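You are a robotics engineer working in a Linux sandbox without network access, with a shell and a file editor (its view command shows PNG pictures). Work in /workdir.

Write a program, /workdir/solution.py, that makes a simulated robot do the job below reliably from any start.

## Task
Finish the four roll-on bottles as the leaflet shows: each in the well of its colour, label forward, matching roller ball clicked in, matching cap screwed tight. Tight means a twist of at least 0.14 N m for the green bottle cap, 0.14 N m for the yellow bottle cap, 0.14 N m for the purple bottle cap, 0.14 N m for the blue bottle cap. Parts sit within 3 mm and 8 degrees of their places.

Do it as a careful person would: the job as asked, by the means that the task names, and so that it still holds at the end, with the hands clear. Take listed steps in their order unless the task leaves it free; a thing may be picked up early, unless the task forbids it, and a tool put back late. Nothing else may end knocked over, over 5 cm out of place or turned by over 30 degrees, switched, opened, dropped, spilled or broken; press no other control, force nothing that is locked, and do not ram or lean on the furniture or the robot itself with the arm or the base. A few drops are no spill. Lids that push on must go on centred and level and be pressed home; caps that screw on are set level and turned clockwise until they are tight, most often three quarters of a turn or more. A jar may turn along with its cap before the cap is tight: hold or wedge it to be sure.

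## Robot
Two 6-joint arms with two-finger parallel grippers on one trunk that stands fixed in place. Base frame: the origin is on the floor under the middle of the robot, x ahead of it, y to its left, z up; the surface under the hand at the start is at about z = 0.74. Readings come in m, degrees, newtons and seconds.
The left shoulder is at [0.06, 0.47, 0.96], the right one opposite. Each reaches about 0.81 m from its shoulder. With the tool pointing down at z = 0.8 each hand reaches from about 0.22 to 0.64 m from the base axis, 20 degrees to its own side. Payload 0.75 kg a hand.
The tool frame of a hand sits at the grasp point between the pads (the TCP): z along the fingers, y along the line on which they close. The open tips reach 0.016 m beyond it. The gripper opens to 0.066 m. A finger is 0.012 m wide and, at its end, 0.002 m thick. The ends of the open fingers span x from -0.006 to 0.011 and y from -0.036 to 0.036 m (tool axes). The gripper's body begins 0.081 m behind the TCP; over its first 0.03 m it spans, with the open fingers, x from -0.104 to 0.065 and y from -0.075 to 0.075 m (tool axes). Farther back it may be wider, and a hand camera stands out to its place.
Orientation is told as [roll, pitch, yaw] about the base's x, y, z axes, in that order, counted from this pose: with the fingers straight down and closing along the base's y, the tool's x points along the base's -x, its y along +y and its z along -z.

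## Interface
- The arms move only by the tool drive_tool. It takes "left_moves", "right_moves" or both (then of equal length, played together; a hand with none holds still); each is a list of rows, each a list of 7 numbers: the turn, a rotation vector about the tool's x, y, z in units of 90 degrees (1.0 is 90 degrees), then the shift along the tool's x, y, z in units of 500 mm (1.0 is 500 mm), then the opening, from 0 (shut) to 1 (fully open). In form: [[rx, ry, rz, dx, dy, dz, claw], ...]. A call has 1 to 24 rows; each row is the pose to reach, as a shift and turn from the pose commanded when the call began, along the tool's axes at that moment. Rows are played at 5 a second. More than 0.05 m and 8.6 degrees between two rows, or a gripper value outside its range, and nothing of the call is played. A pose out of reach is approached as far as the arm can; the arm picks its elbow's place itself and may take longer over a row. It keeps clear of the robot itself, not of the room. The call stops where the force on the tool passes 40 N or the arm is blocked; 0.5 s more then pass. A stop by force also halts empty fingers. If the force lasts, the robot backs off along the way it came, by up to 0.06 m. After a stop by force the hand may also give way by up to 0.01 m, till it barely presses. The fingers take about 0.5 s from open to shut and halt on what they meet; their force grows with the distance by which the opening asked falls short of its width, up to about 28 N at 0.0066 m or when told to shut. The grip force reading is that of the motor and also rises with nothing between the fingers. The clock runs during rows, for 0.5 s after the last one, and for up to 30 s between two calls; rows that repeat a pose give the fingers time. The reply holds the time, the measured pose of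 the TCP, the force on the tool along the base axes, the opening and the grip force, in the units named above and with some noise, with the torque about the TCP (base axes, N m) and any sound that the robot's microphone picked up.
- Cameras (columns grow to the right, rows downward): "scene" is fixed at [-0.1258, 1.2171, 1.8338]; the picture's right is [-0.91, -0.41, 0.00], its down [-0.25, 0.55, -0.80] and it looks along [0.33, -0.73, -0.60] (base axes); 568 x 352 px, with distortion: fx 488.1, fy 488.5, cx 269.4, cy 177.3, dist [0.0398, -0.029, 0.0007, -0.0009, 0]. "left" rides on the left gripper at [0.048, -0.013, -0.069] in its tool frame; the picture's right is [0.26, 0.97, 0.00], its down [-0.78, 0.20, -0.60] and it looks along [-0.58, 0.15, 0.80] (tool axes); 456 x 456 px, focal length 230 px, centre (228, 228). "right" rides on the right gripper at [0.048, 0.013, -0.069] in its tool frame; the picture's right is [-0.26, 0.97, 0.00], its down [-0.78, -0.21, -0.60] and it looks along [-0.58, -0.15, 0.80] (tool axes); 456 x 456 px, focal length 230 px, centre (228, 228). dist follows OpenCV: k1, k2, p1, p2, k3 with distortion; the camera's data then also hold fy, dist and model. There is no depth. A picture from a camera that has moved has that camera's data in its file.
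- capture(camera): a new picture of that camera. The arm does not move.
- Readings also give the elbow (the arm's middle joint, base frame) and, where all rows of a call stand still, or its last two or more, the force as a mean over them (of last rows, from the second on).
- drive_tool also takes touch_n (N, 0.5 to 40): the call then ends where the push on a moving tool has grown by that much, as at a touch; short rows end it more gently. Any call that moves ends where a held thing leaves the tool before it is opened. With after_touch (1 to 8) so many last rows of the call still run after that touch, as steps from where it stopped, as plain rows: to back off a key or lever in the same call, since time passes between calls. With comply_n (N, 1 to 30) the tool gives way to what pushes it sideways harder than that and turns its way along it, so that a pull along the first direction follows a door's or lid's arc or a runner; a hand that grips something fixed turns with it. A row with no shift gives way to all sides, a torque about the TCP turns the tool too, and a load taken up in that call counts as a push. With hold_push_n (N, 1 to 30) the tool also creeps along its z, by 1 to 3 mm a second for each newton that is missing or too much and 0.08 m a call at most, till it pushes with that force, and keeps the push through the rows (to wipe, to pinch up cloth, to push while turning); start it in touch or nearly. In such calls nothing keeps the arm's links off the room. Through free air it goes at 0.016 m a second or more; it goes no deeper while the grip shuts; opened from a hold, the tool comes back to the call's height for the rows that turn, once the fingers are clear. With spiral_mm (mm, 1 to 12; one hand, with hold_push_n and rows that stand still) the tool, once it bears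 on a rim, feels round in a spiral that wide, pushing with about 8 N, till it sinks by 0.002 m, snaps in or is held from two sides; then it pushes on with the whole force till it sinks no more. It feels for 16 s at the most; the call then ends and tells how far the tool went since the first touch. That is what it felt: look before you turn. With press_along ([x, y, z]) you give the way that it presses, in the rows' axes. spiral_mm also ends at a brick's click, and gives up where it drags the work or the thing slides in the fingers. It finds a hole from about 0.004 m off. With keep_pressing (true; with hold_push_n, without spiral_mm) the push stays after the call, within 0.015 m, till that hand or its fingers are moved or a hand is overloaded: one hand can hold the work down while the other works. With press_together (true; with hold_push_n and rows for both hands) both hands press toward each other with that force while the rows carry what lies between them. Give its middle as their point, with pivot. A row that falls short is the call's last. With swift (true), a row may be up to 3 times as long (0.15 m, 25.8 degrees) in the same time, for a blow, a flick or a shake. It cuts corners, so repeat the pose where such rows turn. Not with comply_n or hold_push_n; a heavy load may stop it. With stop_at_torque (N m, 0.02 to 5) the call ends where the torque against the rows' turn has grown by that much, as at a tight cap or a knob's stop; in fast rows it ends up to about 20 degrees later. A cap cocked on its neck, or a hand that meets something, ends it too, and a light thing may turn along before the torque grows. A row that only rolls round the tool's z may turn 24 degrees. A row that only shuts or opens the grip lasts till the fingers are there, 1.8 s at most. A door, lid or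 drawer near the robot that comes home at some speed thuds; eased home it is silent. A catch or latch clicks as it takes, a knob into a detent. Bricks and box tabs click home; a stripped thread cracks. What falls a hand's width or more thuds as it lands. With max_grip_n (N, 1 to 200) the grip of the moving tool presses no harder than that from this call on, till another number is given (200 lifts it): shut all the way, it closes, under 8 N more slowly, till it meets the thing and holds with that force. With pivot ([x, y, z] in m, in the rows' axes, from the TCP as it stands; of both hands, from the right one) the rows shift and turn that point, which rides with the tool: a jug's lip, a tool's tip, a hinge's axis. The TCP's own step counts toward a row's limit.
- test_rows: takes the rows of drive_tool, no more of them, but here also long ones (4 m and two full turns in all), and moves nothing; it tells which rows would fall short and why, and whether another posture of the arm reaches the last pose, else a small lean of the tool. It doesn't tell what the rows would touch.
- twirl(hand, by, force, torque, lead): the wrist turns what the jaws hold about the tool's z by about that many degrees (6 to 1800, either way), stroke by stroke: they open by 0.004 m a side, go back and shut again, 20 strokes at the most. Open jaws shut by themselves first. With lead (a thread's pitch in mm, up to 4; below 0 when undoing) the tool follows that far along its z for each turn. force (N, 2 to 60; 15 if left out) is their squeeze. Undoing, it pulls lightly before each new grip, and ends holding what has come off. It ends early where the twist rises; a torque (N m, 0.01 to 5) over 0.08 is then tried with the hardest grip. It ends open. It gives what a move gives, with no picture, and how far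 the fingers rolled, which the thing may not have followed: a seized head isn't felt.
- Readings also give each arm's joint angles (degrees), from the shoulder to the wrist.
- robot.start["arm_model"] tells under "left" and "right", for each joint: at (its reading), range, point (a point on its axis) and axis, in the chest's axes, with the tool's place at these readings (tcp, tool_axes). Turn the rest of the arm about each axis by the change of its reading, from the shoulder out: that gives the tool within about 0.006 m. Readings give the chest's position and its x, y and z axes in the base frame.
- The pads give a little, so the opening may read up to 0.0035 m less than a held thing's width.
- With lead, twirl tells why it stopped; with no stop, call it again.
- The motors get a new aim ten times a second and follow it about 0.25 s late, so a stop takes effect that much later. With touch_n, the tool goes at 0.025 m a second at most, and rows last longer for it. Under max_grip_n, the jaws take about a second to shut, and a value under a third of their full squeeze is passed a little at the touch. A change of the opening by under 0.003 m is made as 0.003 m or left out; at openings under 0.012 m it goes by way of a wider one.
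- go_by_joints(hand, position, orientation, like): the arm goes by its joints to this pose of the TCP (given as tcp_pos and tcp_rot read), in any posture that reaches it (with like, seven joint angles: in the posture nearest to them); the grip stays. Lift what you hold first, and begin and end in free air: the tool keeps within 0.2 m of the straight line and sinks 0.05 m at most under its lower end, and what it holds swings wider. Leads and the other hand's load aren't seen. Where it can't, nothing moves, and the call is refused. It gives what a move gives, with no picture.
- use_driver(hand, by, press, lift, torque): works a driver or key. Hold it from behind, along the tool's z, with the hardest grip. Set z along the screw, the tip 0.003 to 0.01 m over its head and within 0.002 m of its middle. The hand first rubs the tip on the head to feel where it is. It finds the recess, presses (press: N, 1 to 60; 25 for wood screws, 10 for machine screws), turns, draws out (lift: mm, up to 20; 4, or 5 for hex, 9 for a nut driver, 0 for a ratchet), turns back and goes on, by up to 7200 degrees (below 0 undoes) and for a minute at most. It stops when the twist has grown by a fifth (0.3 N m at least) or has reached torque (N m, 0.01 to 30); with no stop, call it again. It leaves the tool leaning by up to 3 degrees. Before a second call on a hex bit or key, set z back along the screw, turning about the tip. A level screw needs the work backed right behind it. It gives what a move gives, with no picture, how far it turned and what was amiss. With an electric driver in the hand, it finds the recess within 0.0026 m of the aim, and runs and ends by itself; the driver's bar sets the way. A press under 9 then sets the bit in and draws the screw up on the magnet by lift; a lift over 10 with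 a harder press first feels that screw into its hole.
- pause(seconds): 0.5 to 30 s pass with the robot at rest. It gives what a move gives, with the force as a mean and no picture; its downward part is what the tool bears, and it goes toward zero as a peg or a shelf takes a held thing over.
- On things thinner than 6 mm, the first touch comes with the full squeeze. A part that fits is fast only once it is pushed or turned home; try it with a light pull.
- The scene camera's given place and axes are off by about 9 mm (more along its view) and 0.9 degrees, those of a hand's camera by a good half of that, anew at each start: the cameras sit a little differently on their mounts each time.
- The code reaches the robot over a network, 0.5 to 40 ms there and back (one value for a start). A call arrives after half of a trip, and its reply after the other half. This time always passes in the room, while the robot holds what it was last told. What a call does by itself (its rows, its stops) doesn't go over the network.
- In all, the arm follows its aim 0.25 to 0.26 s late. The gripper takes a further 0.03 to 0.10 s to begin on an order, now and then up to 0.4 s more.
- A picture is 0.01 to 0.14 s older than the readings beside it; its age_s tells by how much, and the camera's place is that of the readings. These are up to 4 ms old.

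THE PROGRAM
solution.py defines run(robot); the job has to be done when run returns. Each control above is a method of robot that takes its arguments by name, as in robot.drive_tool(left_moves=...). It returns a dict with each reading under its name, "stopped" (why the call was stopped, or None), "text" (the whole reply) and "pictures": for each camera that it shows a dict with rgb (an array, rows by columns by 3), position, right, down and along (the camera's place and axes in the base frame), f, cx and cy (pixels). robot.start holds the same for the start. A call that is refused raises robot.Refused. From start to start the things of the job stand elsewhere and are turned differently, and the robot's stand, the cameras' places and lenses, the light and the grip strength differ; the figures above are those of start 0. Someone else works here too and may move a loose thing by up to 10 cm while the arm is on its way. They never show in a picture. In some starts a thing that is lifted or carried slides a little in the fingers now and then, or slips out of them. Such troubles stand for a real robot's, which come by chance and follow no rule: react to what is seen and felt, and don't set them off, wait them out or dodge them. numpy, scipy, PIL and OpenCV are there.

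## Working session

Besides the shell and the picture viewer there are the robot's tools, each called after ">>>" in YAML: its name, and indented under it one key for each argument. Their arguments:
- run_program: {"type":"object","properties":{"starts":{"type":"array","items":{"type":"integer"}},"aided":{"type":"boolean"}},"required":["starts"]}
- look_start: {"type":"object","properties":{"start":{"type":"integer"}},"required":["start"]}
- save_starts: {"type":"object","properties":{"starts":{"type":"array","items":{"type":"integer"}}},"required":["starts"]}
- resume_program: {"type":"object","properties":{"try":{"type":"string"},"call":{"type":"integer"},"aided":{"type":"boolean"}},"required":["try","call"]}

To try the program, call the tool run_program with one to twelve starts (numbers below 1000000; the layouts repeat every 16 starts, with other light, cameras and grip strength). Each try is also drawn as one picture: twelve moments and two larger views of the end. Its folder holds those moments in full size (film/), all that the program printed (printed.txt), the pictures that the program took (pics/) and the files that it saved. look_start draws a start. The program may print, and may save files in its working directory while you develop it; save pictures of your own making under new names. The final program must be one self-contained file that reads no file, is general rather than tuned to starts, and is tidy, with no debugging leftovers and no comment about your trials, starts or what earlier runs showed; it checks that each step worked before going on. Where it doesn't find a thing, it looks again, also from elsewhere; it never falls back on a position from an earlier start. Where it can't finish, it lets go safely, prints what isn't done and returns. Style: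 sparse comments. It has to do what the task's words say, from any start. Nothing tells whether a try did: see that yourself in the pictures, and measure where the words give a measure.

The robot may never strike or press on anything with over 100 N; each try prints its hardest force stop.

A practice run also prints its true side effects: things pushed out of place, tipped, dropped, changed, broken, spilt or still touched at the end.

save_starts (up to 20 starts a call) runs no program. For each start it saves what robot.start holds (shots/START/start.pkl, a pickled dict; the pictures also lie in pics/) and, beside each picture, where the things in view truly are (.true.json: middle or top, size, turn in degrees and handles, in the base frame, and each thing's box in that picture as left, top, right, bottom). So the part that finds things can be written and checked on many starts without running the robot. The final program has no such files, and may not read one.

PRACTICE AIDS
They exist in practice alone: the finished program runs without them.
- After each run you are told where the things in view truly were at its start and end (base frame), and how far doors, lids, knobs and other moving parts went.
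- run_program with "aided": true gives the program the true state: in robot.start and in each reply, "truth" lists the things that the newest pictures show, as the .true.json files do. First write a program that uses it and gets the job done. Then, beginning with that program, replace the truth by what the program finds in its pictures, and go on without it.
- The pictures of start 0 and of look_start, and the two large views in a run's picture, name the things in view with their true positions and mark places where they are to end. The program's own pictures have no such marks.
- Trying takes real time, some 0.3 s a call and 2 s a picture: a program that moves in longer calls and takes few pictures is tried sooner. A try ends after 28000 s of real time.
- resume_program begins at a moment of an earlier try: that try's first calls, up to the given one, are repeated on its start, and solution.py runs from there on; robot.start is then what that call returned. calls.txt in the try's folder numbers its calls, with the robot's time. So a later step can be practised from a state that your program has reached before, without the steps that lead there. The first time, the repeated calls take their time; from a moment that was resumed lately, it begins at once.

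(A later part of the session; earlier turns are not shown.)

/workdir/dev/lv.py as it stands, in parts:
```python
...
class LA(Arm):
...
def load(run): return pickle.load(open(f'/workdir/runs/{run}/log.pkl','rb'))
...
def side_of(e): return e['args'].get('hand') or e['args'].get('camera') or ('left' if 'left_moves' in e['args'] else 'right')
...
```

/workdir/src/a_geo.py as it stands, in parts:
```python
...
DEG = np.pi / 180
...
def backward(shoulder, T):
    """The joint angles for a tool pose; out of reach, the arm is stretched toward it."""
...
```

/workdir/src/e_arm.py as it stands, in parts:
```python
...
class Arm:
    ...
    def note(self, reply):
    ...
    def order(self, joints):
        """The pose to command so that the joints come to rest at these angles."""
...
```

>>> run_program:
  starts: [0,1,2,3,5,7]
  aided: true

```text
start 0: the program ran to its end; ended at 127 s after 80 calls; force stops 0; side effects: ro bottle1 is still touched; picture: runs/013_start0/film.png
truly, at the start (base frame, m): bottle rack middle [0.466, 0.049, 0.756], turned -91.0 degrees; green roll-on bottle middle [0.382, 0.087, 0.777], turned -26.0 degrees; yellow roll-on bottle middle [0.431, -0.139, 0.777], turned 155.0 degrees; purple roll-on bottle middle [0.322, 0.28, 0.777], turned 37.0 degrees; blue roll-on bottle middle [0.558, 0.153, 0.777], turned -100.0 degrees; green roller ball insert middle [0.571, -0.195, 0.748], turned -18.0 degrees; green bottle cap middle [0.509, -0.134, 0.752], turned 77.0 degrees; yellow roller ball insert middle [0.309, -0.077, 0.749], turned -117.0 degrees; yellow bottle cap middle [0.308, 0.012, 0.752], turned 50.0 degrees; purple roller ball insert middle [0.37, 0.171, 0.749], turned -48.0 degrees; purple bottle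 cap middle [0.331, -0.264, 0.752], turned -41.0 degrees; blue roller ball insert middle [0.497, 0.268, 0.748], turned -138.0 degrees; blue bottle cap middle [0.563, -0.267, 0.752], turned 157.0 degrees; roller holder middle [0.575, 0.01, 0.746], turned -90.0 degrees; brass collar middle [0.435, -0.335, 0.747], turned -90.0 degrees; warmer chimney middle [0.34, -0.37, 0.767], turned -90.0 degrees
truly, at the end (base frame, m): bottle rack middle [0.466, 0.049, 0.756], turned -91.0 degrees; green roll-on bottle middle [0.473, 0.131, 0.787], turned -91.0 degrees; yellow roll-on bottle middle [0.431, -0.14, 0.815], turned 155.0 degrees; purple roll-on bottle middle [0.322, 0.28, 0.777], turned 37.0 degrees; blue roll-on bottle middle [0.558, 0.153, 0.777], turned -100.0 degrees; green roller ball insert middle [0.571, -0.195, 0.748], turned -18.0 degrees; green bottle cap middle [0.509, -0.134, 0.752], turned 77.0 degrees; yellow roller ball insert middle [0.309, -0.077, 0.749], turned -117.0 degrees; yellow bottle cap middle [0.308, 0.012, 0.752], turned 50.0 degrees; purple roller ball insert middle [0.37, 0.171, 0.749], turned -48.0 degrees; purple bottle cap middle [0.331, -0.264, 0.752], turned -41.0 degrees; blue roller ball insert middle [0.497, 0.268, 0.748], turned -138.0 degrees; blue bottle cap middle [0.563, -0.267, 0.752], turned 157.0 degrees; brass collar middle [0.435, -0.335, 0.747], turned -90.0 degrees; roller holder middle [0.575, 0.01, 0.746], turned -90.0 degrees; warmer chimney middle [0.34, -0.37, 0.767], turned -90.0 degrees
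== survey call 48 t 70 cpu 17
   local green bottle [-0.2 -0.6 -0.4] 0.9950560523523142 163.18919258577952
   gap 16 [-1.   0.8 -2.1]
   gap 10 [-1.3  1.2  0. ]
   gap 6 [ 1.2 -0.1 -0.5]
   gap 5 [-0.1 -0.7  0.3]
   gap 4 [-0.2  0.1  0. ]
   sink 20 [ 0.9  0.6 20.4] [ 1.4 -1.4  0.4]
   sink 16 [ 0.9  0.8 16.4] [-0.7  0.8  0.4]
   sink 11 [ 0.9  0.5 11.9] [ 2.1 -0.3  0.5]
   sink 5 [1.1 0.9 5.2] [0.9 0.9 0.4]
   sink 0 [1.2 1.  2.3] [0.8 0.  7. ]
green bottle ([0.473, 0.131, 0.787], -91.0, 0, [0.75, 0.824])
== green bottle call 71 t 0 cpu 18
Traceback (most recent call last):
  File "solution.py", line 1623, in dev
    s.job=job; body(job)
               ~~~~^^^^^
  File "solution.py", line 1641, in body
    getattr(job,'set_'+kind)(t); job.busy.look()
    ~~~~~~~~~~~~~~~~~~~~~~~~^^^
  File "solution.py", line 1538, in set_bottle
    seat = shifted(self.hover(arm), nudge)
                   ~~~~~~~~~~^^^^^
  File "solution.py", line 1508, in hover
    raise Trouble(f'the {thing} sits askew in the fingers')
<run_path>.Trouble: the yellow bottle sits askew in the fingers

start 1: the program ran to its end; ended at 638 s after 475 calls; force stops 0; side effects: ro cap0 is still touched; picture: runs/013_start1/film.png
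truly, at the start (base frame, m): bottle rack middle [0.455, -0.058, 0.756], turned -90.0 degrees; green roll-on bottle middle [0.34, -0.043, 0.777], turned -12.0 degrees; yellow roll-on bottle middle [0.675, 0.22, 0.777], turned -41.0 degrees; purple roll-on bottle middle [0.439, 0.229, 0.777], turned 44.0 degrees; blue roll-on bottle middle [0.333, 0.198, 0.777], turned 49.0 degrees; green roller ball insert middle [0.394, 0.175, 0.748], turned 129.0 degrees; green bottle cap middle [0.352, -0.246, 0.752], turned -87.0 degrees; yellow roller ball insert middle [0.545, 0.189, 0.749], turned -134.0 degrees; yellow bottle cap middle [0.545, -0.249, 0.752], turned -145.0 degrees; purple roller ball insert middle [0.457, -0.228, 0.749], turned 107.0 degrees; purple bottle cap middle [0.298, -0.302, 0.752], turned 123.0 degrees; blue roller ball insert middle [0.529, 0.103, 0.748], turned 83.0 degrees; blue bottle cap middle [0.316, 0.04, 0.752], turned 19.0 degrees; warmer chimney middle [0.34, -0.42, 0.767], turned -90.0 degrees; brass collar middle [0.435, -0.385, 0.747], turned -90.0 degrees; melting cup middle [0.54, -0.415, 0.762], turned -90.0 degrees
truly, at the end (base frame, m): bottle rack middle [0.455, -0.058, 0.756], turned -89.0 degrees; green roll-on bottle middle [0.461, 0.025, 0.787], turned -89.0 degrees; yellow roll-on bottle middle [0.46, -0.03, 0.787], turned -89.0 degrees; purple roll-on bottle middle [0.461, -0.085, 0.787], turned -89.0 degrees; blue roll-on bottle middle [0.462, -0.14, 0.787], turned -89.0 degrees; green roller ball insert middle [0.461, 0.026, 0.828], turned 167.0 degrees; green bottle cap middle [0.462, 0.025, 0.856], turned -176.0 degrees; yellow roller ball insert middle [0.46, -0.03, 0.828], turned 160.0 degrees; yellow bottle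 cap middle [0.545, -0.249, 0.752], turned -145.0 degrees; purple roller ball insert middle [0.461, -0.085, 0.828], turned 149.0 degrees; purple bottle cap middle [0.298, -0.302, 0.752], turned 123.0 degrees; blue roller ball insert middle [0.462, -0.14, 0.828], turned 156.0 degrees; blue bottle cap middle [0.316, 0.04, 0.752], turned 19.0 degrees; roller holder middle [0.575, -0.04, 0.746], turned -90.0 degrees; roll-on leaflet middle [0.739, -0.107, 0.873], turned -89.0 degrees; brass collar middle [0.435, -0.385, 0.747], turned -90.0 degrees
2.1]
   sink 7 [-0.4 -0.9  9.8] [-3.2  6.1  3.1]
   sink 3 [-0.2 -0.6  5.8] [-1.6  4.   1.7]
   sink 0 [ 0.8 -0.6  3.5] [-1.2  5.2  1.6]
   press 10 [0.2 0.4 0.4] [ 1.6 -4.6 13.7]
   press 14 [ 0.1  0.6 -0.6] [ 2.7 -1.8 19.4]
blue roller ([0.462, -0.14, 0.828], 156.0, 0, [0.816, 0.839])
== blue roller call 388 t 0 cpu 26
   no local green cap (0.0, 0.0)
   gap 16 [-3.  -1.6 -6.4]
   gap 10 [0.9 1.5 4.1]
   gap 6 [0.3 0.1 0.5]
   sink 22 [ 1.2  0.5 26.7] [-2.  -2.1  6.1]
   no local green cap (0.0, 0.0)
   gap 16 [-0.8 -0.  -2.6]
   gap 10 [-0.2  0.1 -1.3]
   gap 6 [-0.   0.4  1.8]
   sink 22 [ 0.7  0.8 26.6] [-0.9 -0.6  4.4]
   no local green cap (0.0, 0.0)
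   gap 16 [-2.  -0.5 -2.9]
   gap 10 [-0.   1.8  1.5]
   gap 6 [ 0.1 -1.  -0.3]
   gap 5 [ 0.9 -0.8 -0.2]
   gap 4 [ 1.  -0.3  0.4]
   gap 3.5 [-0.7 -0.4 -2.7]
   gap 3 [-0.3  0.9  0.5]
   sink 22 [ 0.2  0.9 26.6] [-2.5 -3.5  5.3]
   no local green cap (0.0, 0.0)
   gap 16 [-1.2 -0.9 -3.8]
   gap 10 [0.2 2.3 2.3]
   gap 6 [-0.5 -1.  -1.3]
   gap 5 [ 0.3 -0.8 -0.6]
   gap 4 [1.3 1.9 2.6]
   gap 3.5 [-0.8 -1.9 -3.1]
   gap 3 [-0.4  0.9  2.1]
   sink 22 [ 0.1  0.3 26.6] [-1.3  1.9  4.8]
   no local green cap (0.0, 0.0)
   gap 16 [-0.5  0.4  0.3]
   gap 10 [-0.2  0.5 -0.7]
   gap 6 [-0.1 -1.  -1.4]
   gap 5 [1.  1.5 1.4]
   gap 4 [-0.7 -1.5 -2.5]
   gap 3.5 [-0.2  0.6  0.6]
   gap 3 [-0.2  0.6  1.1]
   sink 22 [ 0.5 -0.3 26.8] [-0.9  0.4  5.1]
   no local green cap (0.0, 0.0)
   gap 16 [-1.4 -0.3 -2.3]
   gap 10 [0.5 1.9 1.4]
   gap 6 [-0.4 -0.1 -0.6]
   sink 22 [ 1.  -1.  26.8] [-2.1 -2.5  5.5]
   no local green cap (0.0, 0.0)
   gap 16 [-0.   0.8 -1.1]
   gap 10 [-0.4 -0.1 -0.4]
   gap 6 [-0.4 -1.1 -1.2]
   gap 5 [0.4 1.5 0.9]
   gap 4 [-0.9 -1.7 -2.5]
   gap 3.5 [-0.1  1.6  2.4]
   gap 3 [-0.2 -2.  -2.6]
   sink 22 [ 1.1 -0.4 26.6] [-3.8 -5.7  6.4]
   no local green cap (0.0, 0.0)
   gap 16 [-1.1 -0.5 -2.1]
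   gap 10 [0.3 0.9 0.9]
   gap 6 [-0.6 -0.7 -1.7]
   gap 5 [1.  0.2 1.8]
   gap 4 [-0.2 -0.7 -2.9]
   gap 3.5 [1.1 0.2 2.9]
   gap 3 [-0.3 -0.5 -1.2]
   sink 22 [ 0.3 -0.2 26.6] [-1.8 -2.8  6.3]
Traceback (most recent call last):
  File "solution.py", line 1623, in dev
    s.job=job; body(job)
               ~~~~^^^^^
  File "solution.py", line 1641, in body
    getattr(job,'set_'+kind)(t); job.busy.look()
    ~~~~~~~~~~~~~~~~~~~~~~~~^^^
  File "solution.py", line 1578, in set_cap
    raise Trouble(f'the {cap} does not go onto its bottle')
<run_path>.Trouble: the green cap does not go onto its bottle

start 2: the program ran to its end; ended at 646 s after 510 calls; force stops 0; side effects: ro roller1 is still touched; ro bottle1 is still touched; picture: runs/013_start2/film.png
truly, at the start (base frame, m): bottle rack middle [0.438, 0.088, 0.756], turned -89.0 degrees; green roll-on bottle middle [0.572, 0.252, 0.777], turned -157.0 degrees; yellow roll-on bottle middle [0.41, 0.317, 0.777], turned 21.0 degrees; purple roll-on bottle middle [0.52, 0.131, 0.777], turned 160.0 degrees; blue roll-on bottle middle [0.352, 0.148, 0.777], turned 52.0 degrees; green roller ball insert middle [0.525, 0.34, 0.748], turned -128.0 degrees; green bottle cap middle [0.486, -0.209, 0.752], turned -117.0 degrees; yellow roller ball insert middle [0.301, 0.107, 0.749], turned -29.0 degrees; yellow bottle cap middle [0.376, -0.212, 0.752], turned -11.0 degrees; purple roller ball insert middle [0.282, -0.061, 0.749], turned 97.0 degrees; purple bottle cap middle [0.38, -0.087, 0.752], turned -92.0 degrees; blue roller ball insert middle [0.348, 0.011, 0.748], turned 147.0 degrees; blue bottle cap middle [0.503, -0.083, 0.752], turned 109.0 degrees; warmer chimney middle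 [0.34, -0.32, 0.767], turned -90.0 degrees; brass collar middle [0.435, -0.285, 0.747], turned -90.0 degrees; tea light middle [0.33, -0.41, 0.748], turned -90.0 degrees
truly, at the end (base frame, m): bottle rack middle [0.406, 0.117, 0.756], turned -79.0 degrees; green roll-on bottle middle [0.396, 0.199, 0.787], turned -79.0 degrees; yellow roll-on bottle middle [0.407, 0.146, 0.787], turned -79.0 degrees; purple roll-on bottle middle [0.417, 0.091, 0.787], turned -79.0 degrees; blue roll-on bottle middle [0.428, 0.037, 0.787], turned -79.0 degrees; green roller ball insert middle [0.396, 0.199, 0.828], turned 84.0 degrees; green bottle cap middle [0.486, -0.209, 0.752], turned -117.0 degrees; yellow roller ball insert middle [0.438, 0.124, 0.812], turned -168.0 degrees; yellow bottle cap middle [0.376, -0.212, 0.752], turned -11.0 degrees; purple roller ball insert middle [0.282, -0.061, 0.749], turned 97.0 degrees; purple bottle cap middle [0.38, -0.087, 0.752], turned -92.0 degrees; blue roller ball insert middle [0.348, 0.011, 0.748], turned 147.0 degrees; blue bottle cap middle [0.503, -0.083, 0.752], turned 109.0 degrees; roller holder middle [0.575, 0.06, 0.746], turned -90.0 degrees; tea light middle [0.33, -0.41, 0.748], turned -90.0 degrees; warmer chimney middle [0.34, -0.32, 0.767], turned -90.0 degrees
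.   3.   2.2]
   press 10 [ -4.2   5.9 -11.9] [ 1.7 -1.6  6.6]
   press 14 [ -4.1   6.  -12.1] [-0.4 -1.2 13.8]
   press 18 [ -4.3   5.9 -12.5] [ 1.1 -3.  18.9]
   press 22 [ -4.6   6.2 -12.7] [ 2.9 -4.9 24. ]
   press 26 [ -4.6   6.5 -12.9] [ 3.7 -5.6 27.3]
   press 30 [ -4.7   6.7 -13. ] [ 5.2 -5.9 32.8]
   no local yellow roller (np.float64(0.0), np.float64(0.0))
   gap 16 [-0.4 -0.2 -0.4]
   gap 10 [-2.9  1.  -0.3]
   gap 6 [-0.3 -0.2  0.3]
   sink 7 [ 0.1 -0.1  5.9] [-0.1 -1.   2.4]
   sink 3 [-0.1 -0.3  1.7] [ 1.  -1.1  2. ]
   sink 0 [ 0.2 -0.1 -1.1] [ 0.9 -1.4  2.5]
   press 10 [-1.8  4.4 -9.5] [ 0.7 -0.3 11.2]
   press 14 [-1.9  4.7 -9.7] [ 0.7  0.8 15.6]
   press 18 [-1.9  4.8 -9.9] [ 1.2 -2.4 22.8]
   press 22 [ -1.8   5.2 -10.2] [ 0.6  0.3 26.2]
   press 26 [ -1.8   5.5 -10.3] [ 2.7 -2.2 29.1]
   press 30 [ -1.8   6.4 -10.9] [ 3.  -2.7 34. ]
   no local yellow roller (np.float64(0.0), np.float64(0.0))
   gap 16 [-0.8 -0.7  0.5]
   gap 10 [-2.4 -0.2 -1.3]
   gap 6 [-0.1  0.3 -0.5]
   sink 7 [0.2 1.5 7.1] [ 1.1 -1.2  2.2]
   sink 3 [1.1 1.2 3.3] [-2.6  2.8  1. ]
   sink 0 [-0.6  1.4 -0.9] [ 0.5 -0.6  1.8]
   press 10 [-2.7  5.7 -9.8] [ 1.8 -1.9  9.6]
   press 14 [ -2.8   6.1 -10.1] [ 2.1 -1.7 14.3]
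   press 18 [ -2.9   7.1 -10.7] [ 3.  -4.1 18.9]
   press 22 [ -2.9   7.6 -11. ] [ 3.3 -4.3 25.4]
   press 26 [ -3.2   8.3 -11.2] [ 4.6 -3.7 28.6]
   press 30 [ -3.    9.2 -11.8] [ 4.4 -2.8 33.2]
   no local yellow roller (np.float64(0.0), np.float64(0.0))
   gap 16 [-0.3 -0.9  0.6]
   gap 10 [-0.5  0.9 -1.2]
   gap 6 [-0.2  0.9 -0.3]
   gap 5 [ 1.4 -2.4  0.9]
   gap 4 [-1.   1.7 -2.1]
   gap 3.5 [ 0.4 -0.5  1.1]
   gap 3 [-0.   1.2 -0.5]
   sink 7 [-0.8  0.8  6. ] [-0.2 -0.6  2.5]
   sink 3 [-0.2  0.1  4.1] [-3.2  3.7  2.2]
   sink 0 [-0.4  1.4 -0.3] [ 0.5 -1.6  1.9]
   press 10 [ -6.1   9.5 -14. ] [ 0.5 -2.   6.3]
   press 14 [ -6.    9.6 -14.2] [ 1.8 -1.7 11.4]
   press 18 [ -6.    9.6 -14.3] [ 2.4 -2.7 17.1]
   press 22 [ -6.2   9.9 -14.5] [ 3.1 -2.1 21.6]
   press 26 [ -6.3  10.  -14.6] [ 2.8 -2.2 26.4]
   press 30 [ -6.8  10.3 -15. ] [ 3.  -3.2 30.6]
Traceback (most recent call last):
  File "solution.py", line 1623, in dev
    s.job=job; body(job)
               ~~~~^^^^^
  File "solution.py", line 1641, in body
    getattr(job,'set_'+kind)(t); job.busy.look()
    ~~~~~~~~~~~~~~~~~~~~~~~~^^^
  File "solution.py", line 1566, in set_roller
    raise Trouble(f'the {roller} does not click in')
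<run_path>.Trouble: the yellow roller does not click in

start 3: the program ran to its end; ended at 873 s after 582 calls; force stops 0; side effects: none; picture: runs/013_start3/film.png
truly, at the start (base frame, m): bottle rack middle [0.537, 0.163, 0.756], turned -89.0 degrees; green roll-on bottle middle [0.494, -0.034, 0.777], turned 98.0 degrees; yellow roll-on bottle middle [0.437, 0.214, 0.777], turned 127.0 degrees; purple roll-on bottle middle [0.336, 0.14, 0.777], turned -28.0 degrees; blue roll-on bottle middle [0.379, 0.303, 0.777], turned -135.0 degrees; green roller ball insert middle [0.594, -0.076, 0.748], turned 32.0 degrees; green bottle cap middle [0.351, -0.129, 0.752], turned 159.0 degrees; yellow roller ball insert middle [0.536, 0.331, 0.749], turned 8.0 degrees; yellow bottle cap middle [0.62, -0.213, 0.752], turned -34.0 degrees; purple roller ball insert middle [0.512, -0.081, 0.749], turned 5.0 degrees; purple bottle cap middle [0.477, -0.195, 0.752], turned 70.0 degrees; blue roller ball insert middle [0.421, -0.072, 0.748], turned 118.0 degrees; blue bottle cap middle [0.419, 0.122, 0.752], turned -163.0 degrees; warmer chimney middle [0.39, -0.32, 0.767], turned -90.0 degrees; brass collar middle [0.485, -0.285, 0.747], turned -90.0 degrees; tea light middle [0.38, -0.41, 0.748], turned -90.0 degrees
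truly, at the end (base frame, m): bottle rack middle [0.537, 0.163, 0.756], turned -89.0 degrees; green roll-on bottle middle [0.542, 0.246, 0.787], turned -89.0 degrees; yellow roll-on bottle middle [0.543, 0.19, 0.787], turned -89.0 degrees; purple roll-on bottle middle [0.544, 0.135, 0.787], turned -89.0 degrees; blue roll-on bottle middle [0.545, 0.08, 0.787], turned -89.0 degrees; green bottle cap middle [0.542, 0.246, 0.831], turned 173.0 degrees; yellow bottle cap middle [0.543, 0.19, 0.831], turned -155.0 degrees; purple bottle cap middle [0.544, 0.135, 0.831], turned -155.0 degrees; blue bottle cap middle [0.545, 0.08, 0.831], turned -113.0 degrees; tea light middle [0.38, -0.41, 0.748], turned -90.0 degrees; warmer chimney middle [0.39, -0.32, 0.767], turned -90.0 degrees; warmer base middle [0.5, -0.39, 0.747], turned -90.0 degrees; melting cup middle [0.59, -0.315, 0.762], turned -90.0 degrees
.8 0.2 1.9]
   sink 12 [-0.7  0.2 12. ] [-3.6  2.4  2.3]
   sink 7 [-1.4  0.5  8.1] [0.4 0.1 1.9]
   sink 3 [-1.1  0.6  3.4] [-3.7  3.3  2.1]
   sink 0 [-0.9 -0.1  0. ] [-3.1  2.8  2.5]
green cap ([0.542, 0.246, 0.831], 173.0, 0, [0.815, 0.848])
== green cap call 403 t 0 cpu 28
the yellow cap has moved
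   no local yellow cap (0.0, 0.0)
   gap 16 [-0.1  1.4 -0.2]
   gap 10 [0.1 1.3 0.2]
   gap 6 [-0.3  0.5 -1.5]
   gap 5 [ 0.  -0.6  0. ]
   sink 22 [-0.  -0.4 22.7] [ 0.5 -1.   2.3]
   sink 17 [ 0.9 -1.5 17.9] [-2.9  3.2  2.5]
   sink 12 [ 0.8 -1.2 12.8] [ 0.  -0.4  1.5]
   sink 7 [ 1.4 -1.  10.2] [-1.  -0.3  5.2]
   no local yellow cap (0.0, 0.0)
   gap 16 [ 0.6  2.4 -2.1]
   gap 10 [-0.7  0.7 -1.4]
   gap 6 [ 0.6 -0.3  1.8]
   gap 5 [-0.3  1.  -0.8]
   gap 4 [-0.2 -0.6 -0.8]
   gap 3.5 [-0.6  0.4  0. ]
   gap 3 [ 0.9 -2.4  0.5]
   sink 22 [-0.7  0.6 23.1] [ 0.1 -1.2  1.6]
   sink 17 [-0.8  0.8 18.2] [-3.9  3.   1.5]
   sink 12 [ 0.   0.3 13.8] [-4.   2.7  2. ]
   sink 7 [ 0.  -0.1  8.7] [ 0.7 -1.6  1.1]
   sink 3 [-0.4  0.   3.4] [-0.2 -2.2  1. ]
   sink 0 [-0.7 -0.2 -0. ] [-5.9  4.6  3.6]
yellow cap ([0.543, 0.19, 0.831], -155.0, 0, [0.815, 0.848])
== yellow cap call 483 t 0 cpu 32
   no local purple cap (0.0, 0.0)
   gap 16 [-1.2  1.5 -1.6]
   gap 10 [ 0.9 -0.4  0.8]
   gap 6 [-0.  -0.2 -1.1]
   sink 22 [-1.4  0.7 22.6] [ 0.4 -0.6  2.3]
   sink 17 [-0.8  0.2 17. ] [-3.1  4.6  1.2]
   sink 12 [-0.4  0.3 12.8] [-3.4  3.4  0.9]
   sink 7 [-0.   0.2  7.6] [-3.9  4.   2.5]
   sink 3 [-0.3 -0.6  3.2] [ 0.4 -0.9  2.2]
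   sink 0 [-0.2 -0.3  1.2] [-4.5  5.1  1.3]
purple cap ([0.544, 0.135, 0.831], -155.0, 0, [0.815, 0.848])
== purple cap call 526 t 0 cpu 34
the blue cap has moved
   no local blue cap (0.0, 0.0)
   gap 16 [ 0.6  1.7 -5.9]
   gap 10 [0.3 0.7 1.2]
   gap 6 [-0.5  1.5 -2.1]
   gap 5 [-0.2 -0.1  0.4]
   sink 22 [-0.3 -1.7 24.1] [-1.1  0.5  2.1]
   sink 17 [ 0.  -2.6 20.4] [-1.5  1.2  2.5]
   no local blue cap (0.0, 0.0)
   gap 16 [ 1.6  0.6 -2.1]
   gap 10 [0.8 0.8 0.7]
   gap 6 [-0.2  1.2  0.1]
   gap 5 [-0.5 -0.8  1. ]
   gap 4 [-0.6 -1.1 -0.2]
   gap 3.5 [-2.2 -0.2 -3. ]
   gap 3 [ 0.6 -0.7  1.8]
   sink 22 [-0.8  0.5 22.1] [-0.8 -1.7  1.5]
   sink 17 [-0.3  0.1 17.8] [-3.6  4.6  1.7]
   sink 12 [ 0.2  0.1 14.2] [-1.1  1.9  3. ]
   sink 7 [-0.1 -0.   9. ] [-3.7  4.2  2. ]
   sink 3 [-0.   0.5  3.7] [-4.   3.9  1.6]
   sink 0 [-0.4  0.1  0.9] [-3.6  4.7  2.5]
blue cap ([0.545, 0.08, 0.831], -113.0, 0, [0.815, 0.848])
== blue cap call 580 t 0 cpu 37

start 5: the program ran to its end; ended at 468 s after 325 calls; force stops 1, the hardest at 43 N; side effects: ro bottle1 is still touched; ro roller1 is still touched; picture: runs/013_start5/film.png
truly, at the start (base frame, m): bottle rack middle [0.495, 0.09, 0.756], turned -88.0 degrees; green roll-on bottle middle [0.459, 0.316, 0.777], turned 93.0 degrees; yellow roll-on bottle middle [0.58, -0.056, 0.777], turned 129.0 degrees; purple roll-on bottle middle [0.595, 0.289, 0.777], turned -162.0 degrees; blue roll-on bottle middle [0.379, 0.209, 0.777], turned 48.0 degrees; green roller ball insert middle [0.324, 0.207, 0.748], turned 127.0 degrees; green bottle cap middle [0.41, -0.061, 0.752], turned -71.0 degrees; yellow roller ball insert middle [0.536, 0.268, 0.749], turned 158.0 degrees; yellow bottle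 cap middle [0.33, 0.141, 0.752], turned 10.0 degrees; purple roller ball insert middle [0.402, 0.308, 0.749], turned -22.0 degrees; purple bottle cap middle [0.572, 0.062, 0.752], turned -162.0 degrees; blue roller ball insert middle [0.498, 0.378, 0.748], turned -148.0 degrees; blue bottle cap middle [0.375, 0.029, 0.752], turned -176.0 degrees; warmer chimney middle [0.39, -0.27, 0.767], turned -90.0 degrees; brass collar middle [0.485, -0.235, 0.747], turned -90.0 degrees; roller holder middle [0.625, 0.11, 0.746], turned -90.0 degrees
truly, at the end (base frame, m): bottle rack middle [0.494, 0.092, 0.756], turned -87.0 degrees; green roll-on bottle middle [0.495, 0.174, 0.787], turned -87.0 degrees; yellow roll-on bottle middle [0.499, 0.119, 0.787], turned -87.0 degrees; purple roll-on bottle middle [0.501, 0.065, 0.787], turned -87.0 degrees; blue roll-on bottle middle [0.503, 0.009, 0.787], turned -87.0 degrees; green roller ball insert middle [0.495, 0.174, 0.828], turned -156.0 degrees; green bottle cap middle [0.41, -0.061, 0.752], turned -71.0 degrees; yellow roller ball insert middle [0.5, 0.118, 0.829], turned -164.0 degrees; yellow bottle cap middle [0.33, 0.141, 0.752], turned 10.0 degrees; purple roller ball insert middle [0.402, 0.308, 0.749], turned -22.0 degrees; purple bottle cap middle [0.402, 0.102, 0.753], turned 130.0 degrees; blue roller ball insert middle [0.498, 0.378, 0.748], turned -148.0 degrees; blue bottle cap middle [0.375, 0.029, 0.752], turned -176.0 degrees; roller holder middle [0.625, 0.11, 0.746], turned -90.0 degrees; roll-on leaflet middle [0.784, 0.134, 0.873], turned -92.0 degrees; tea light middle [0.38, -0.36, 0.748], turned -90.0 degrees
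 green roller call 261 t 0 cpu 22
   no local yellow roller None
   gap 16 [ 0.5 -2.7  1.9]
   gap 10 [-0.9  3.1 -2.8]
   gap 6 [ 0.9 -0.   0. ]
   gap 5 [-0.4  0.5 -1.8]
   gap 4 [-0.5  0.6 -0.1]
   gap 3.5 [ 0.6 -0.1  1.2]
   sink 7 [-0.1 -1.3  7.6] [-3.1  3.7  1.7]
   sink 3 [-0.7 -0.7  4.2] [ 0.2 -1.2  1.6]
   sink 0 [-0.6 -0.5  1.9] [-0.7  0.5  4.2]
   press 10 [-0.6 -0.1  1.6] [ 3.4 -2.6 14.2]
   press 14 [-0.7 -0.   1.5] [ 1.2 -1.5 20.6]
   press 18 [-1.   0.4  1.2] [ 3.8 -3.6 24.1]
   press 22 [-1.2  0.4  1. ] [ 4.9 -7.  29. ]
   press 26 [-1.3  0.4  1. ] [ 3.4 -0.9 33.3]
   press 30 [-1.5  0.5  0.8] [ 5.5 -6.5 37.6]
   no local yellow roller (np.float64(0.8819294974053422), np.float64(29.985602911781637))
   gap 16 [ 0.4  1.3 -0.1]
   gap 10 [ 0.3  0.8 -0.4]
   gap 6 [-0.1  0.7 -0.3]
   gap 5 [-1.1  0.3 -1.9]
   gap 4 [-0.9 -1.8  1.2]
   gap 3.5 [-1.2  0.9 -2.8]
   gap 3 [ 1.5 -2.   2.3]
   sink 7 [0.2 0.9 7.6] [-0.1  0.3  1.3]
   sink 3 [0.4 1.2 3.7] [ 0.5 -0.6  1. ]
   sink 0 [ 1.3 -0.9  2.8] [-4.8  5.2  2.5]
   press 10 [ 0.  -1.2  1.6] [-0.1 -1.5 17.5]
   press 14 [ 0.2 -0.6  1.4] [-1.  -2.6 22.9]
   press 18 [ 0.2 -0.1  1.4] [-2.5  1.  27.6]
   press 22 [ 0.1 -0.1  1.3] [ 1.3 -2.9 33.8]
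   press 26 [0.  0.1 1.3] [ 1.3 -3.2 38.1]
   #324 drive_tool ['press:905', 'follow:883', 'play:844'] | stops so far: 1, the hardest at 43 N ; stopped in row 3 (left hand): the force on the tool passed its limit at 43 N (the readings are from after the stop); the commanded pose is now the measured one
Traceback (most recent call last):
  File "solution.py", line 1623, in dev
    s.job=job; body(job)
               ~~~~^^^^^
  File "solution.py", line 1641, in body
    getattr(job,'set_'+kind)(t); job.busy.look()
    ~~~~~~~~~~~~~~~~~~~~~~~~^^^
  File "solution.py", line 1559, in set_roller
    arm.press(tool, push, seat[:3, 3])
    ~~~~~~~~~^^^^^^^^^^^^^^^^^^^^^^^^^
  File "solution.py", line 905, in press
    self.follow([self.straining(T, push, point)], 0.005, 2)
    ~~~~~~~~~~~^^^^^^^^^^^^^^^^^^^^^^^^^^^^^^^^^^^^^^^^^^^^
  File "solution.py", line 883, in follow
    self.play(aims[1:] + aims[-1:] * rest, **options)
    ~~~~~~~~~^^^^^^^^^^^^^^^^^^^^^^^^^^^^^^^^^^^^^^^^
  File "solution.py", line 852, in play
    raise Trouble(f'the arm was stopped: {stopped}')
<run_path>.Trouble: the arm was stopped: stopped in row 3 (left hand): the force on the tool passed its limit at 43 N (the readings are from after the stop); the commanded pose is now the measured one

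start 7: the program ran to its end; ended at 253 s after 125 calls; force stops 0; side effects: none; picture: runs/013_start7/film.png
truly, at the start (base frame, m): bottle rack middle [0.454, -0.04, 0.756], turned -90.0 degrees; green roll-on bottle middle [0.575, 0.08, 0.777], turned -107.0 degrees; yellow roll-on bottle middle [0.344, -0.012, 0.777], turned -13.0 degrees; purple roll-on bottle middle [0.501, 0.141, 0.777], turned -31.0 degrees; blue roll-on bottle middle [0.559, 0.176, 0.777], turned 24.0 degrees; green roller ball insert middle [0.526, 0.018, 0.749], turned -38.0 degrees; green bottle cap middle [0.569, -0.248, 0.752], turned 154.0 degrees; yellow roller ball insert middle [0.518, 0.095, 0.749], turned 179.0 degrees; yellow bottle cap middle [0.333, -0.304, 0.752], turned -26.0 degrees; purple roller ball insert middle [0.319, -0.204, 0.749], turned -76.0 degrees; purple bottle cap middle [0.463, -0.272, 0.752], turned 77.0 degrees; blue roller ball insert middle [0.403, -0.234, 0.748], turned -152.0 degrees; blue bottle cap middle [0.524, -0.042, 0.752], turned 85.0 degrees; brass collar middle [0.435, -0.385, 0.747], turned -90.0 degrees; warmer chimney middle [0.34, -0.42, 0.767], turned -90.0 degrees; melting cup middle [0.54, -0.415, 0.762], turned -90.0 degrees
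truly, at the end (base frame, m): bottle rack middle [0.454, -0.04, 0.756], turned -90.0 degrees; green roll-on bottle middle [0.575, 0.08, 0.777], turned -107.0 degrees; purple roll-on bottle middle [0.501, 0.141, 0.777], turned -31.0 degrees; blue roll-on bottle middle [0.559, 0.176, 0.777], turned 24.0 degrees; green bottle cap middle [0.569, -0.248, 0.752], turned 154.0 degrees; yellow roller ball insert middle [0.518, 0.095, 0.749], turned 179.0 degrees; yellow bottle cap middle [0.333, -0.304, 0.752], turned -26.0 degrees; purple roller ball insert middle [0.319, -0.204, 0.749], turned -76.0 degrees; purple bottle cap middle [0.463, -0.272, 0.752], turned 77.0 degrees; blue roller ball insert middle [0.403, -0.234, 0.748], turned -152.0 degrees; blue bottle cap middle [0.349, -0.165, 0.753], turned -151.0 degrees; roller holder middle [0.575, -0.04, 0.746], turned -90.0 degrees; warmer chimney middle [0.34, -0.42, 0.767], turned -90.0 degrees; roll-on leaflet middle [0.727, -0.085, 0.873], turned -93.0 degrees; tea light middle [0.33, -0.51, 0.748], turned -90.0 degrees; brass collar middle [0.435, -0.385, 0.747], turned -90.0 degrees
== survey call 48 t 71 cpu 19
the green bottle has moved
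the green bottle has moved
the green bottle has moved
the green bottle has moved
the green bottle has moved
the green bottle has moved
the green bottle has moved
the green bottle has moved
Traceback (most recent call last):
  File "solution.py", line 1623, in dev
    s.job=job; body(job)
               ~~~~^^^^^
  File "solution.py", line 1641, in body
    getattr(job,'set_'+kind)(t); job.busy.look()
    ~~~~~~~~~~~~~~~~~~~~~~~~^^^
  File "solution.py", line 1536, in set_bottle
    arm = self.fetch(bottle)
  File "solution.py", line 1467, in fetch
    raise Trouble(f'no good grip on the {thing}')
<run_path>.Trouble: no good grip on the green bottle
```

```bash
cd /workdir; cat > dev/t28.py <<'E'
exec(open('/workdir/dev/lv.py').read().split("if __name__")[0])
run=sys.argv[1]; L=load(run); a,b=int(sys.argv[2]),int(sys.argv[3]); prev={}
for e in L:
    if e['name']!='drive_tool': continue
    s=side_of(e); d=e['arms'][s]; A=LA(s,d); A.way=d['way']; A.trim=d['trim']; A.note(e['reply'])
    c=backward(A.shoulder,A.order(A.goal)); q=A.joints
    if a<=e['n']<=b:
        print(e['n'],e['stack'][-4].split(':')[0][:8].ljust(8),'dcmd',((c-prev[s][0])/DEG).round(2),'dq',((q-prev[s][1])/DEG).round(2),'c-q',((c-q)/DEG).round(2),'way',d['way'].astype(int))
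    prev[s]=(c,q)
E
python3 dev/t28.py 013_start1 430 475 | cut -c1-200; grep -n "^==" runs/013_start1/printed.txt | tail -3
```

```text
430 line_up  dcmd [ 0.03  0.2  -1.18 -0.12  0.44  0.01] dq [ 0.01  0.27 -0.27 -0.33  0.17  0.11] c-q [-0.1  -0.47 -1.1  -0.41  0.3   0.02] way [-1  1 -1 -1  1  1]
431 line_up  dcmd [ 0.02  0.08 -0.08  0.37 -0.44  0.02] dq [-0.02  0.24 -0.9   0.3   0.03 -0.34] c-q [-0.06 -0.63 -0.28 -0.34 -0.16  0.38] way [-1  1 -1  1 -1  1]
432 line_up  dcmd [ 0.23 -1.85  1.46 -0.46 -0.11  0.28] dq [ 0.06 -0.13  1.45 -0.5  -0.23  0.89] c-q [ 0.1  -2.35 -0.27 -0.3  -0.05 -0.23] way [ 1 -1  1 -1 -1  1]
433 line_up  dcmd [-0.01  1.84 -1.35  0.47  0.39 -0.54] dq [ 0.04 -0.03 -0.9   0.44  0.22 -0.57] c-q [ 0.04 -0.48 -0.72 -0.27  0.13 -0.2 ] way [ 1  1 -1  1  1 -1]
435 sink     dcmd [-0.24  0.74  1.19 -0.88 -0.85  1.15] dq [-0.01  0.32  0.52 -0.91 -0.44  0.9 ] c-q [-0.19 -0.06 -0.05 -0.24 -0.28  0.05] way [-1  1  1 -1 -1  1]
436 hover    dcmd [-0.11 -4.12 -1.98  2.54  1.89 -3.73] dq [-0.2  -1.85 -1.56  2.75  1.5  -3.76] c-q [-0.1  -2.33 -0.47 -0.45  0.11  0.08] way [-1 -1 -1  1  1 -1]
438 line_up  dcmd [-0.01  2.81 -0.38 -0.66 -0.68  0.87] dq [-0.01  0.65  0.39 -0.88 -0.74  1.12] c-q [-0.1  -0.17 -1.24 -0.23  0.17 -0.17] way [-1  1 -1 -1 -1  1]
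439 line_up  dcmd [ 0.01  0.71 -0.06 -0.44 -0.09  0.53] dq [ 0.01  0.95 -0.51 -0.07  0.13  0.17] c-q [-0.1  -0.42 -0.79 -0.61 -0.04  0.19] way [-1  1 -1 -1 -1  1]
440 line_up  dcmd [ 0.    0.25  1.24 -0.54 -0.3   0.67] dq [ 0.01  0.27  0.58 -0.76 -0.22  1.01] c-q [-0.1  -0.44 -0.13 -0.38 -0.12 -0.15] way [-1  1  1 -1 -1  1]
441 line_up  dcmd [-0.    0.04 -0.97  0.01 -0.13 -0.3 ] dq [ 0.01  0.3  -0.84  0.01  0.06 -0.82] c-q [-0.11 -0.71 -0.27 -0.39 -0.31  0.37] way [-1  1 -1 -1 -1 -1]
442 line_up  dcmd [-0.01 -1.89  1.43 -0.05 -0.21  0.84] dq [-0.01 -0.26  1.32 -0.18 -0.42  0.91] c-q [-0.11 -2.34 -0.16 -0.26 -0.11  0.3 ] way [-1 -1  1 -1 -1  1]
443 line_up  dcmd [ 0.    1.88 -1.29  0.36  0.43 -0.26] dq [ 0.01 -0.   -0.46  0.07 -0.09  0.38] c-q [-0.12 -0.46 -0.99  0.03  0.41 -0.34] way [-1  1 -1  1  1 -1]
444 line_up  dcmd [-0.01  0.13 -0.07 -0.01  0.11 -0.24] dq [ 0.01  0.07 -0.14  0.05  0.15 -0.07] c-q [-0.14 -0.4  -0.91 -0.04  0.38 -0.51] way [-1  1 -1  1  1 -1]
446 sink     dcmd [-0.02  0.73  1.05 -0.78 -0.72  0.86] dq [ 0.05  0.43  0.19 -0.98  0.04  0.5 ] c-q [-0.21 -0.1  -0.05  0.16 -0.38 -0.15] way [-1  1  1 -1 -1  1]
447 hover    dcmd [ 0.03 -4.64 -0.97  2.11  1.6  -3.  ] dq [-0.03 -2.36 -0.84  2.62  1.42 -3.43] c-q [-0.14 -2.38 -0.18 -0.36 -0.2   0.28] way [-1 -1 -1  1  1 -1]
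449 line_up  dcmd [ 0.01  2.16  1.8  -0.99 -0.98  1.52] dq [-0.02  0.08  2.03 -0.82 -1.29  1.67] c-q [-0.11 -0.3  -0.41 -0.53  0.11  0.13] way [-1  1  1 -1 -1  1]
450 line_up  dcmd [ 0.    0.62 -1.01 -0.66 -0.13  0.75] dq [ 0.03  0.74 -0.56 -0.93 -0.18  1.12] c-q [-0.14 -0.42 -0.86 -0.25  0.16 -0.24] way [-1  1 -1 -1 -1  1]
451 line_up  dcmd [-0.02  0.31  1.22 -0.15 -0.12  0.23] dq [-0.    0.31  0.43  0.02 -0.05 -0.27] c-q [-0.15 -0.42 -0.06 -0.42  0.09  0.26] way [-1  1  1 -1 -1  1]
453 sink     dcmd [-0.01  0.94  0.17 -0.73 -0.56  1.47] dq [-0.01  0.55  0.27 -1.22 -0.17  1.84] c-q [-0.15 -0.03 -0.16  0.08 -0.3  -0.11] way [-1  1  1 -1 -1  1]
454 hover    dcmd [ 0.01 -4.03 -2.17  2.52  1.79 -3.99] dq [ 0.02 -1.61 -1.62  2.42  1.32 -3.76] c-q [-0.16 -2.45 -0.72  0.18  0.17 -0.34] way [-1 -1 -1  1  1 -1]
456 line_up  dcmd [ 0.32  2.68 -0.13 -0.71 -0.62  1.06] dq [ 0.04  0.68  0.13 -0.3  -0.61  0.76] c-q [ 0.13 -0.45 -0.97 -0.24  0.16 -0.04] way [ 1  1 -1 -1 -1  1]
457 line_up  dcmd [ 0.03  0.51  1.03 -0.44 -0.1   0.62] dq [ 0.04  0.48  0.12 -0.27  0.03  0.54] c-q [ 0.11 -0.42 -0.07 -0.41  0.04  0.04] way [ 1  1  1 -1 -1  1]
458 line_up  dcmd [-0.    0.38  0.08 -0.4  -0.24  0.5 ] dq [ 0.02  0.36  0.36 -0.58 -0.19  0.66] c-q [ 0.09 -0.41 -0.35 -0.22 -0.01 -0.12] way [ 1  1  1 -1 -1  1]
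459 line_up  dcmd [-0.01  0.11 -1.08  0.32 -0.09  0.02] dq [ 0.02  0.43 -1.06  0.31  0.22 -0.24] c-q [ 0.06 -0.73 -0.37 -0.2  -0.33  0.14] way [ 1  1 -1  1 -1  1]
460 line_up  dcmd [-0.03 -1.91  1.48 -0.54 -0.29  0.27] dq [-0.03 -0.41  1.68 -0.66 -0.7   0.69] c-q [ 0.06 -2.23 -0.57 -0.08  0.09 -0.28] way [ 1 -1  1 -1 -1  1]
461 line_up  dcmd [-0.    1.96 -1.49  0.51  0.56 -0.43] dq [ 0.03  0.13 -1.12  0.48  0.25 -0.65] c-q [ 0.02 -0.4  -0.94 -0.06  0.4  -0.07] way [ 1  1 -1  1  1 -1]
462 line_up  dcmd [-0.23  0.12  1.1  -0.45  0.    0.54] dq [-0.1   0.21  0.57 -0.11  0.11  0.5 ] c-q [-0.11 -0.49 -0.41 -0.4   0.29 -0.03] way [-1  1  1 -1  1  1]
464 sink     dcmd [ 0.04  0.63 -0.09 -0.51 -0.8   0.76] dq [ 0.03  0.31 -0.3  -0.73 -0.12  0.41] c-q [-0.1  -0.17 -0.2  -0.19 -0.39  0.32] way [-1  1  1 -1 -1  1]
465 hover    dcmd [-0.11 -4.46 -0.93  2.22  1.61 -3.38] dq [-0.04 -2.62 -0.15  2.05  0.96 -2.97] c-q [-0.17 -2.01 -0.98 -0.02  0.27 -0.09] way [-1 -1 -1  1  1 -1]
467 line_up  dcmd [-0.11  2.31  1.5  -0.93 -0.99  1.29] dq [-0.18  0.6   0.96 -0.55 -0.83  1.36] c-q [-0.1  -0.3  -0.44 -0.4   0.1  -0.16] way [-1  1  1 -1 -1  1]
468 line_up  dcmd [ 0.01  0.62 -1.03 -0.57 -0.14  0.54] dq [ 0.02  0.74 -0.61 -0.53  0.04  0.5 ] c-q [-0.11 -0.42 -0.86 -0.44 -0.07 -0.12] way [-1  1 -1 -1 -1  1]
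469 line_up  dcmd [-0.    0.31  1.24 -0.34 -0.28  0.46] dq [-0.03  0.2   0.83 -0.3  -0.55  0.21] c-q [-0.08 -0.31 -0.45 -0.49  0.2   0.13] way [-1  1  1 -1 -1  1]
470 line_up  dcmd [ 0.02  0.15 -1.15 -0.12  0.47  0.28] dq [ 0.01  0.31 -0.88 -0.14  0.57  0.16] c-q [-0.08 -0.46 -0.73 -0.47  0.1   0.26] way [-1  1 -1 -1  1  1]
471 line_up  dcmd [ 0.01  0.    1.28 -0.07 -0.69  0.26] dq [-0.01  0.07  0.89 -0.29 -0.7   0.47] c-q [-0.06 -0.53 -0.33 -0.25  0.11  0.04] way [-1  1  1 -1 -1  1]
472 line_up  dcmd [ 0.02 -1.81 -1.14  0.42  0.51 -0.29] dq [ 0.02 -0.   -0.88  0.14  0.7  -0.08] c-q [-0.06 -2.34 -0.6   0.04 -0.07 -0.16] way [-1 -1 -1  1  1 -1]
473 line_up  dcmd [ 0.    0.01  1.28  0.   -0.71  0.29] dq [-0.02 -0.02  0.72  0.08 -0.58  0.34] c-q [-0.04 -2.31 -0.04 -0.04 -0.2  -0.2 ] way [-1 -1  1  1 -1  1]
475 sink     dcmd [ 0.02  2.46 -0.01 -0.8  -0.31  0.63] dq [ 0.01  0.03  0.56 -1.06 -0.55  0.5 ] c-q [-0.04  0.13 -0.61  0.22  0.04 -0.08] way [-1  1  1 -1 -1  1]
163:== yellow roller call 316 t 0 cpu 23
178:== purple roller call 359 t 0 cpu 25
193:== blue roller call 388 t 0 cpu 26
```

```bash
cd /workdir; for s in 1 2 3 5; do echo start $s; grep -E "local|^==|press|moved|wiggle" runs/013_start$s/printed.txt | awk '/press/{p=$2; next} {if(p)print "      last press",p; p=""; print}' | cut -c1-110 | head -48; done
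```

```text
start 1
== survey call 48 t 71 cpu 16
   local green bottle [-0.1 -1.  -0.3] 0.997385903761151 215.4353552124086
== green bottle call 73 t 0 cpu 18
   local yellow bottle [-0.2 -0.9  0.1] 0.9980155732470865 231.53961299332406
   wiggle [1.4 0.5 4. ] [-10.2  10.3   5.4]
   local yellow bottle [-0.4 -0.8  0. ] 0.9981567976022023 227.57974985330213
   wiggle [-0.1  0.1  4.1] [-10.   11.1   5.4]
   local yellow bottle [-0.2 -0.7  0.1] 0.993449936143302 230.48038518524606
   wiggle [ 1.9 -0.1  4. ] [-8.5 10.9  6. ]
   local yellow bottle [-0.3 -0.6  0. ] 0.9941247725123974 226.66044813282662
   wiggle [ 0.8 -1.4  4.2] [-4.5  6.1  4.6]
   local yellow bottle [-0.4 -0.7  0.1] 0.9987143505295981 229.70430062180756
   wiggle [1.6 1.3 4.1] [-8.9 10.2  5.8]
== yellow bottle call 162 t 0 cpu 19
   local purple bottle [-0.3  0.2  0.4] 0.9983574952443538 305.49739354477225
   wiggle [-0.   0.5 18.5] [-9.1 -7.4  5.1]
   local purple bottle [-0.2  0.3  0.1] 0.9992390731099681 305.76715637165023
   wiggle [-0.8  1.1 19.9] [-12.   -9.4   8.4]
   local purple bottle [-0.3  0.2  0.1] 0.9976354847980067 305.27645834819003
== purple bottle call 223 t 0 cpu 21
   local blue bottle [0.  0.  0.3] 0.9979755567973052 193.60725801867721
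== blue bottle call 261 t 0 cpu 22
   no local green roller None
      last press 14
== green roller call 290 t 0 cpu 22
   no local yellow roller None
      last press 10
== yellow roller call 316 t 0 cpu 23
   no local purple roller None
      last press 14
== purple roller call 359 t 0 cpu 25
   no local blue roller None
      last press 14
== blue roller call 388 t 0 cpu 26
   no local green cap (0.0, 0.0)
   no local green cap (0.0, 0.0)
   no local green cap (0.0, 0.0)
   no local green cap (0.0, 0.0)
   no local green cap (0.0, 0.0)
   no local green cap (0.0, 0.0)
   no local green cap (0.0, 0.0)
   no local green cap (0.0, 0.0)
start 2
== survey call 48 t 72 cpu 17
   local green bottle [-0.1 -0.4 -0. ] 0.9988765562690214 541.3910934978096
   wiggle [ 0.2 -0.5 14.5] [-6.4  5.3  1.6]
== green bottle call 74 t 0 cpu 19
   local yellow bottle [-0.1 -0.3  0.1] 0.9982230734002796 321.42782963489003
== yellow bottle call 98 t 0 cpu 20
   local purple bottle [-0.1 -0.3  0.2] 0.997964036862492 301.3851391324726
== purple bottle call 124 t 0 cpu 20
   local blue bottle [-0.4 -0.3  0.4] 0.994479909598239 254.58685685714917
   wiggle [ 2.2 -2.2 27. ] [-0.2  0.9  1. ]
   local blue bottle [-0.3 -0.4  0.6] 0.9987440639539371 237.70108722103703
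   wiggle [-1.9 -0.5 16.3] [-6.9  7.  -0.2]
== blue bottle call 167 t 0 cpu 21
   no local green roller None
      last press 10
== green roller call 193 t 0 cpu 22
the yellow roller has moved
   local yellow roller [-0.6  0.   0.5] 0.7997055128027254 199.92637820068134
      last press 30
   no local yellow roller (np.float64(0.0), np.float64(0.0))
      last press 30
   no local yellow roller (np.float64(0.08975421338689542), np.float64(6.282794937082679))
      last press 30
   no local yellow roller (np.float64(0.0), np.float64(0.0))
      last press 30
   no local yellow roller (np.float64(0.0), np.float64(0.0))
      last press 30
   no local yellow roller (np.float64(0.0), np.float64(0.0))
      last press 30
   no local yellow roller (np.float64(0.0), np.float64(0.0))
      last press 30
   no local yellow roller (np.float64(0.0), np.float64(0.0))
      last press 30
   no local yellow roller (np.float64(0.0), np.float64(0.0))
      last press 30
   no local yellow roller (np.float64(0.0), np.float64(0.0))
      last press 30
   no local yellow roller (np.float64(0.0), np.float64(0.0))
      last press 30
   no local yellow roller (np.float64(0.0), np.float64(0.0))
      last press 30
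   no local yellow roller (np.float64(0.0), np.float64(0.0))
      last press 30
   no local yellow roller (np.float64(0.0), np.float64(0.0))
      last press 30
   no local yellow roller (np.float64(0.0), np.float64(0.0))
      last press 30
   no local yellow roller (np.float64(0.0), np.float64(0.0))
start 3
== survey call 48 t 72 cpu 17
   no local green bottle None
   wiggle [ 0.1 -0.8 20.1] [ 0.7 -2.5  0.8]
   local green bottle [-0.1  0.1 -0.3] 0.9980516884149784 291.4310930171737
   wiggle [ 0.3 -2.6 23.1] [ 3.4 -0.9 -1. ]
   no local green bottle None
== green bottle call 92 t 0 cpu 18
   local yellow bottle [-0.1  0.3 -0.4] 0.9990006246274596 271.728169898669
   wiggle [-0.3  0.3 15.3] [-9.6  4.8  0.1]
== yellow bottle call 122 t 0 cpu 19
   local purple bottle [ 0.2 -0.1 -0.1] 0.9988066234289936 329.6061857315679
== purple bottle call 144 t 0 cpu 20
   local blue bottle [-0.2  0.1  0.1] 0.997991230226367 279.4375444633828
   wiggle [-0.1 -1.5 16.8] [-12.5   7.3  -0.3]
   local blue bottle [ 0.  0. -0.] 0.9978486592322875 291.37180849582796
   wiggle [-2.  -1.2 14.6] [-3.4  2.   1.3]
   local blue bottle [-0.2 -0.1  0.5] 0.9982686554582006 285.5048354610454
   wiggle [ 0.3 -2.3 23.7] [ 1.3 -0.3  1.2]
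   local blue bottle [-0.2  0.   0.1] 0.9958203792498325 290.7795507409511
== blue bottle call 206 t 0 cpu 21
   no local green roller None
      last press 10
== green roller call 245 t 0 cpu 23
   no local yellow roller None
      last press 10
== yellow roller call 270 t 0 cpu 23
   local purple roller [-1.5  0.8 -0.6] 0.8332347619601697 138.31697048538817
   no local purple roller None
      last press 10
== purple roller call 318 t 0 cpu 25
   no local blue roller None
   no local blue roller None
      last press 10
== blue roller call 355 t 0 cpu 26
the green cap has moved
   no local green cap (0.0, 0.0)
== green cap call 403 t 0 cpu 28
the yellow cap has moved
   no local yellow cap (0.0, 0.0)
   no local yellow cap (0.0, 0.0)
== yellow cap call 483 t 0 cpu 32
   no local purple cap (0.0, 0.0)
== purple cap call 526 t 0 cpu 34
the blue cap has moved
   no local blue cap (0.0, 0.0)
   no local blue cap (0.0, 0.0)
== blue cap call 580 t 0 cpu 37
start 5
== survey call 48 t 71 cpu 15
   local green bottle [-0.1 -0.1 -0.4] 0.9941690981330497 212.75218700047262
   wiggle [-1.   0.1 14.9] [-7.3  5.1 -0.3]
== green bottle call 91 t 0 cpu 18
   local yellow bottle [-0.2  0.3 -0.1] 0.9964519906153815 476.3040515141523
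   wiggle [-0.4 -0.3 18.8] [ 1.6 -1.1 -1.7]
   local yellow bottle [ 0.   0.2 -0. ] 0.9949007421918408 467.60334883016515
   wiggle [-0.6 -1.5 17.9] [ 3.9 -4.4 -1.6]
== yellow bottle call 141 t 0 cpu 19
   local purple bottle [ 0.2 -0.1 -0.2] 0.9945281180360374 519.1436776148115
== purple bottle call 165 t 0 cpu 20
   no local blue bottle None
   wiggle [ 0.3 -2.1 21. ] [-9.   9.3  0.2]
   no local blue bottle None
   wiggle [-0.9 -1.5 20.5] [-9.   7.9  1.7]
   no local blue bottle None
   wiggle [ 0.2 -2.8 27.1] [-8.9  7.8  0.3]
   no local blue bottle None
   wiggle [ 1.5  0.4 23.4] [-8.3  8.6 -0.6]
   no local blue bottle None
== blue bottle call 235 t 0 cpu 21
   no local green roller (0.0, 0.0)
      last press 10
== green roller call 261 t 0 cpu 22
   no local yellow roller None
      last press 30
   no local yellow roller (np.float64(0.8819294974053422), np.float64(29.985602911781637))
```

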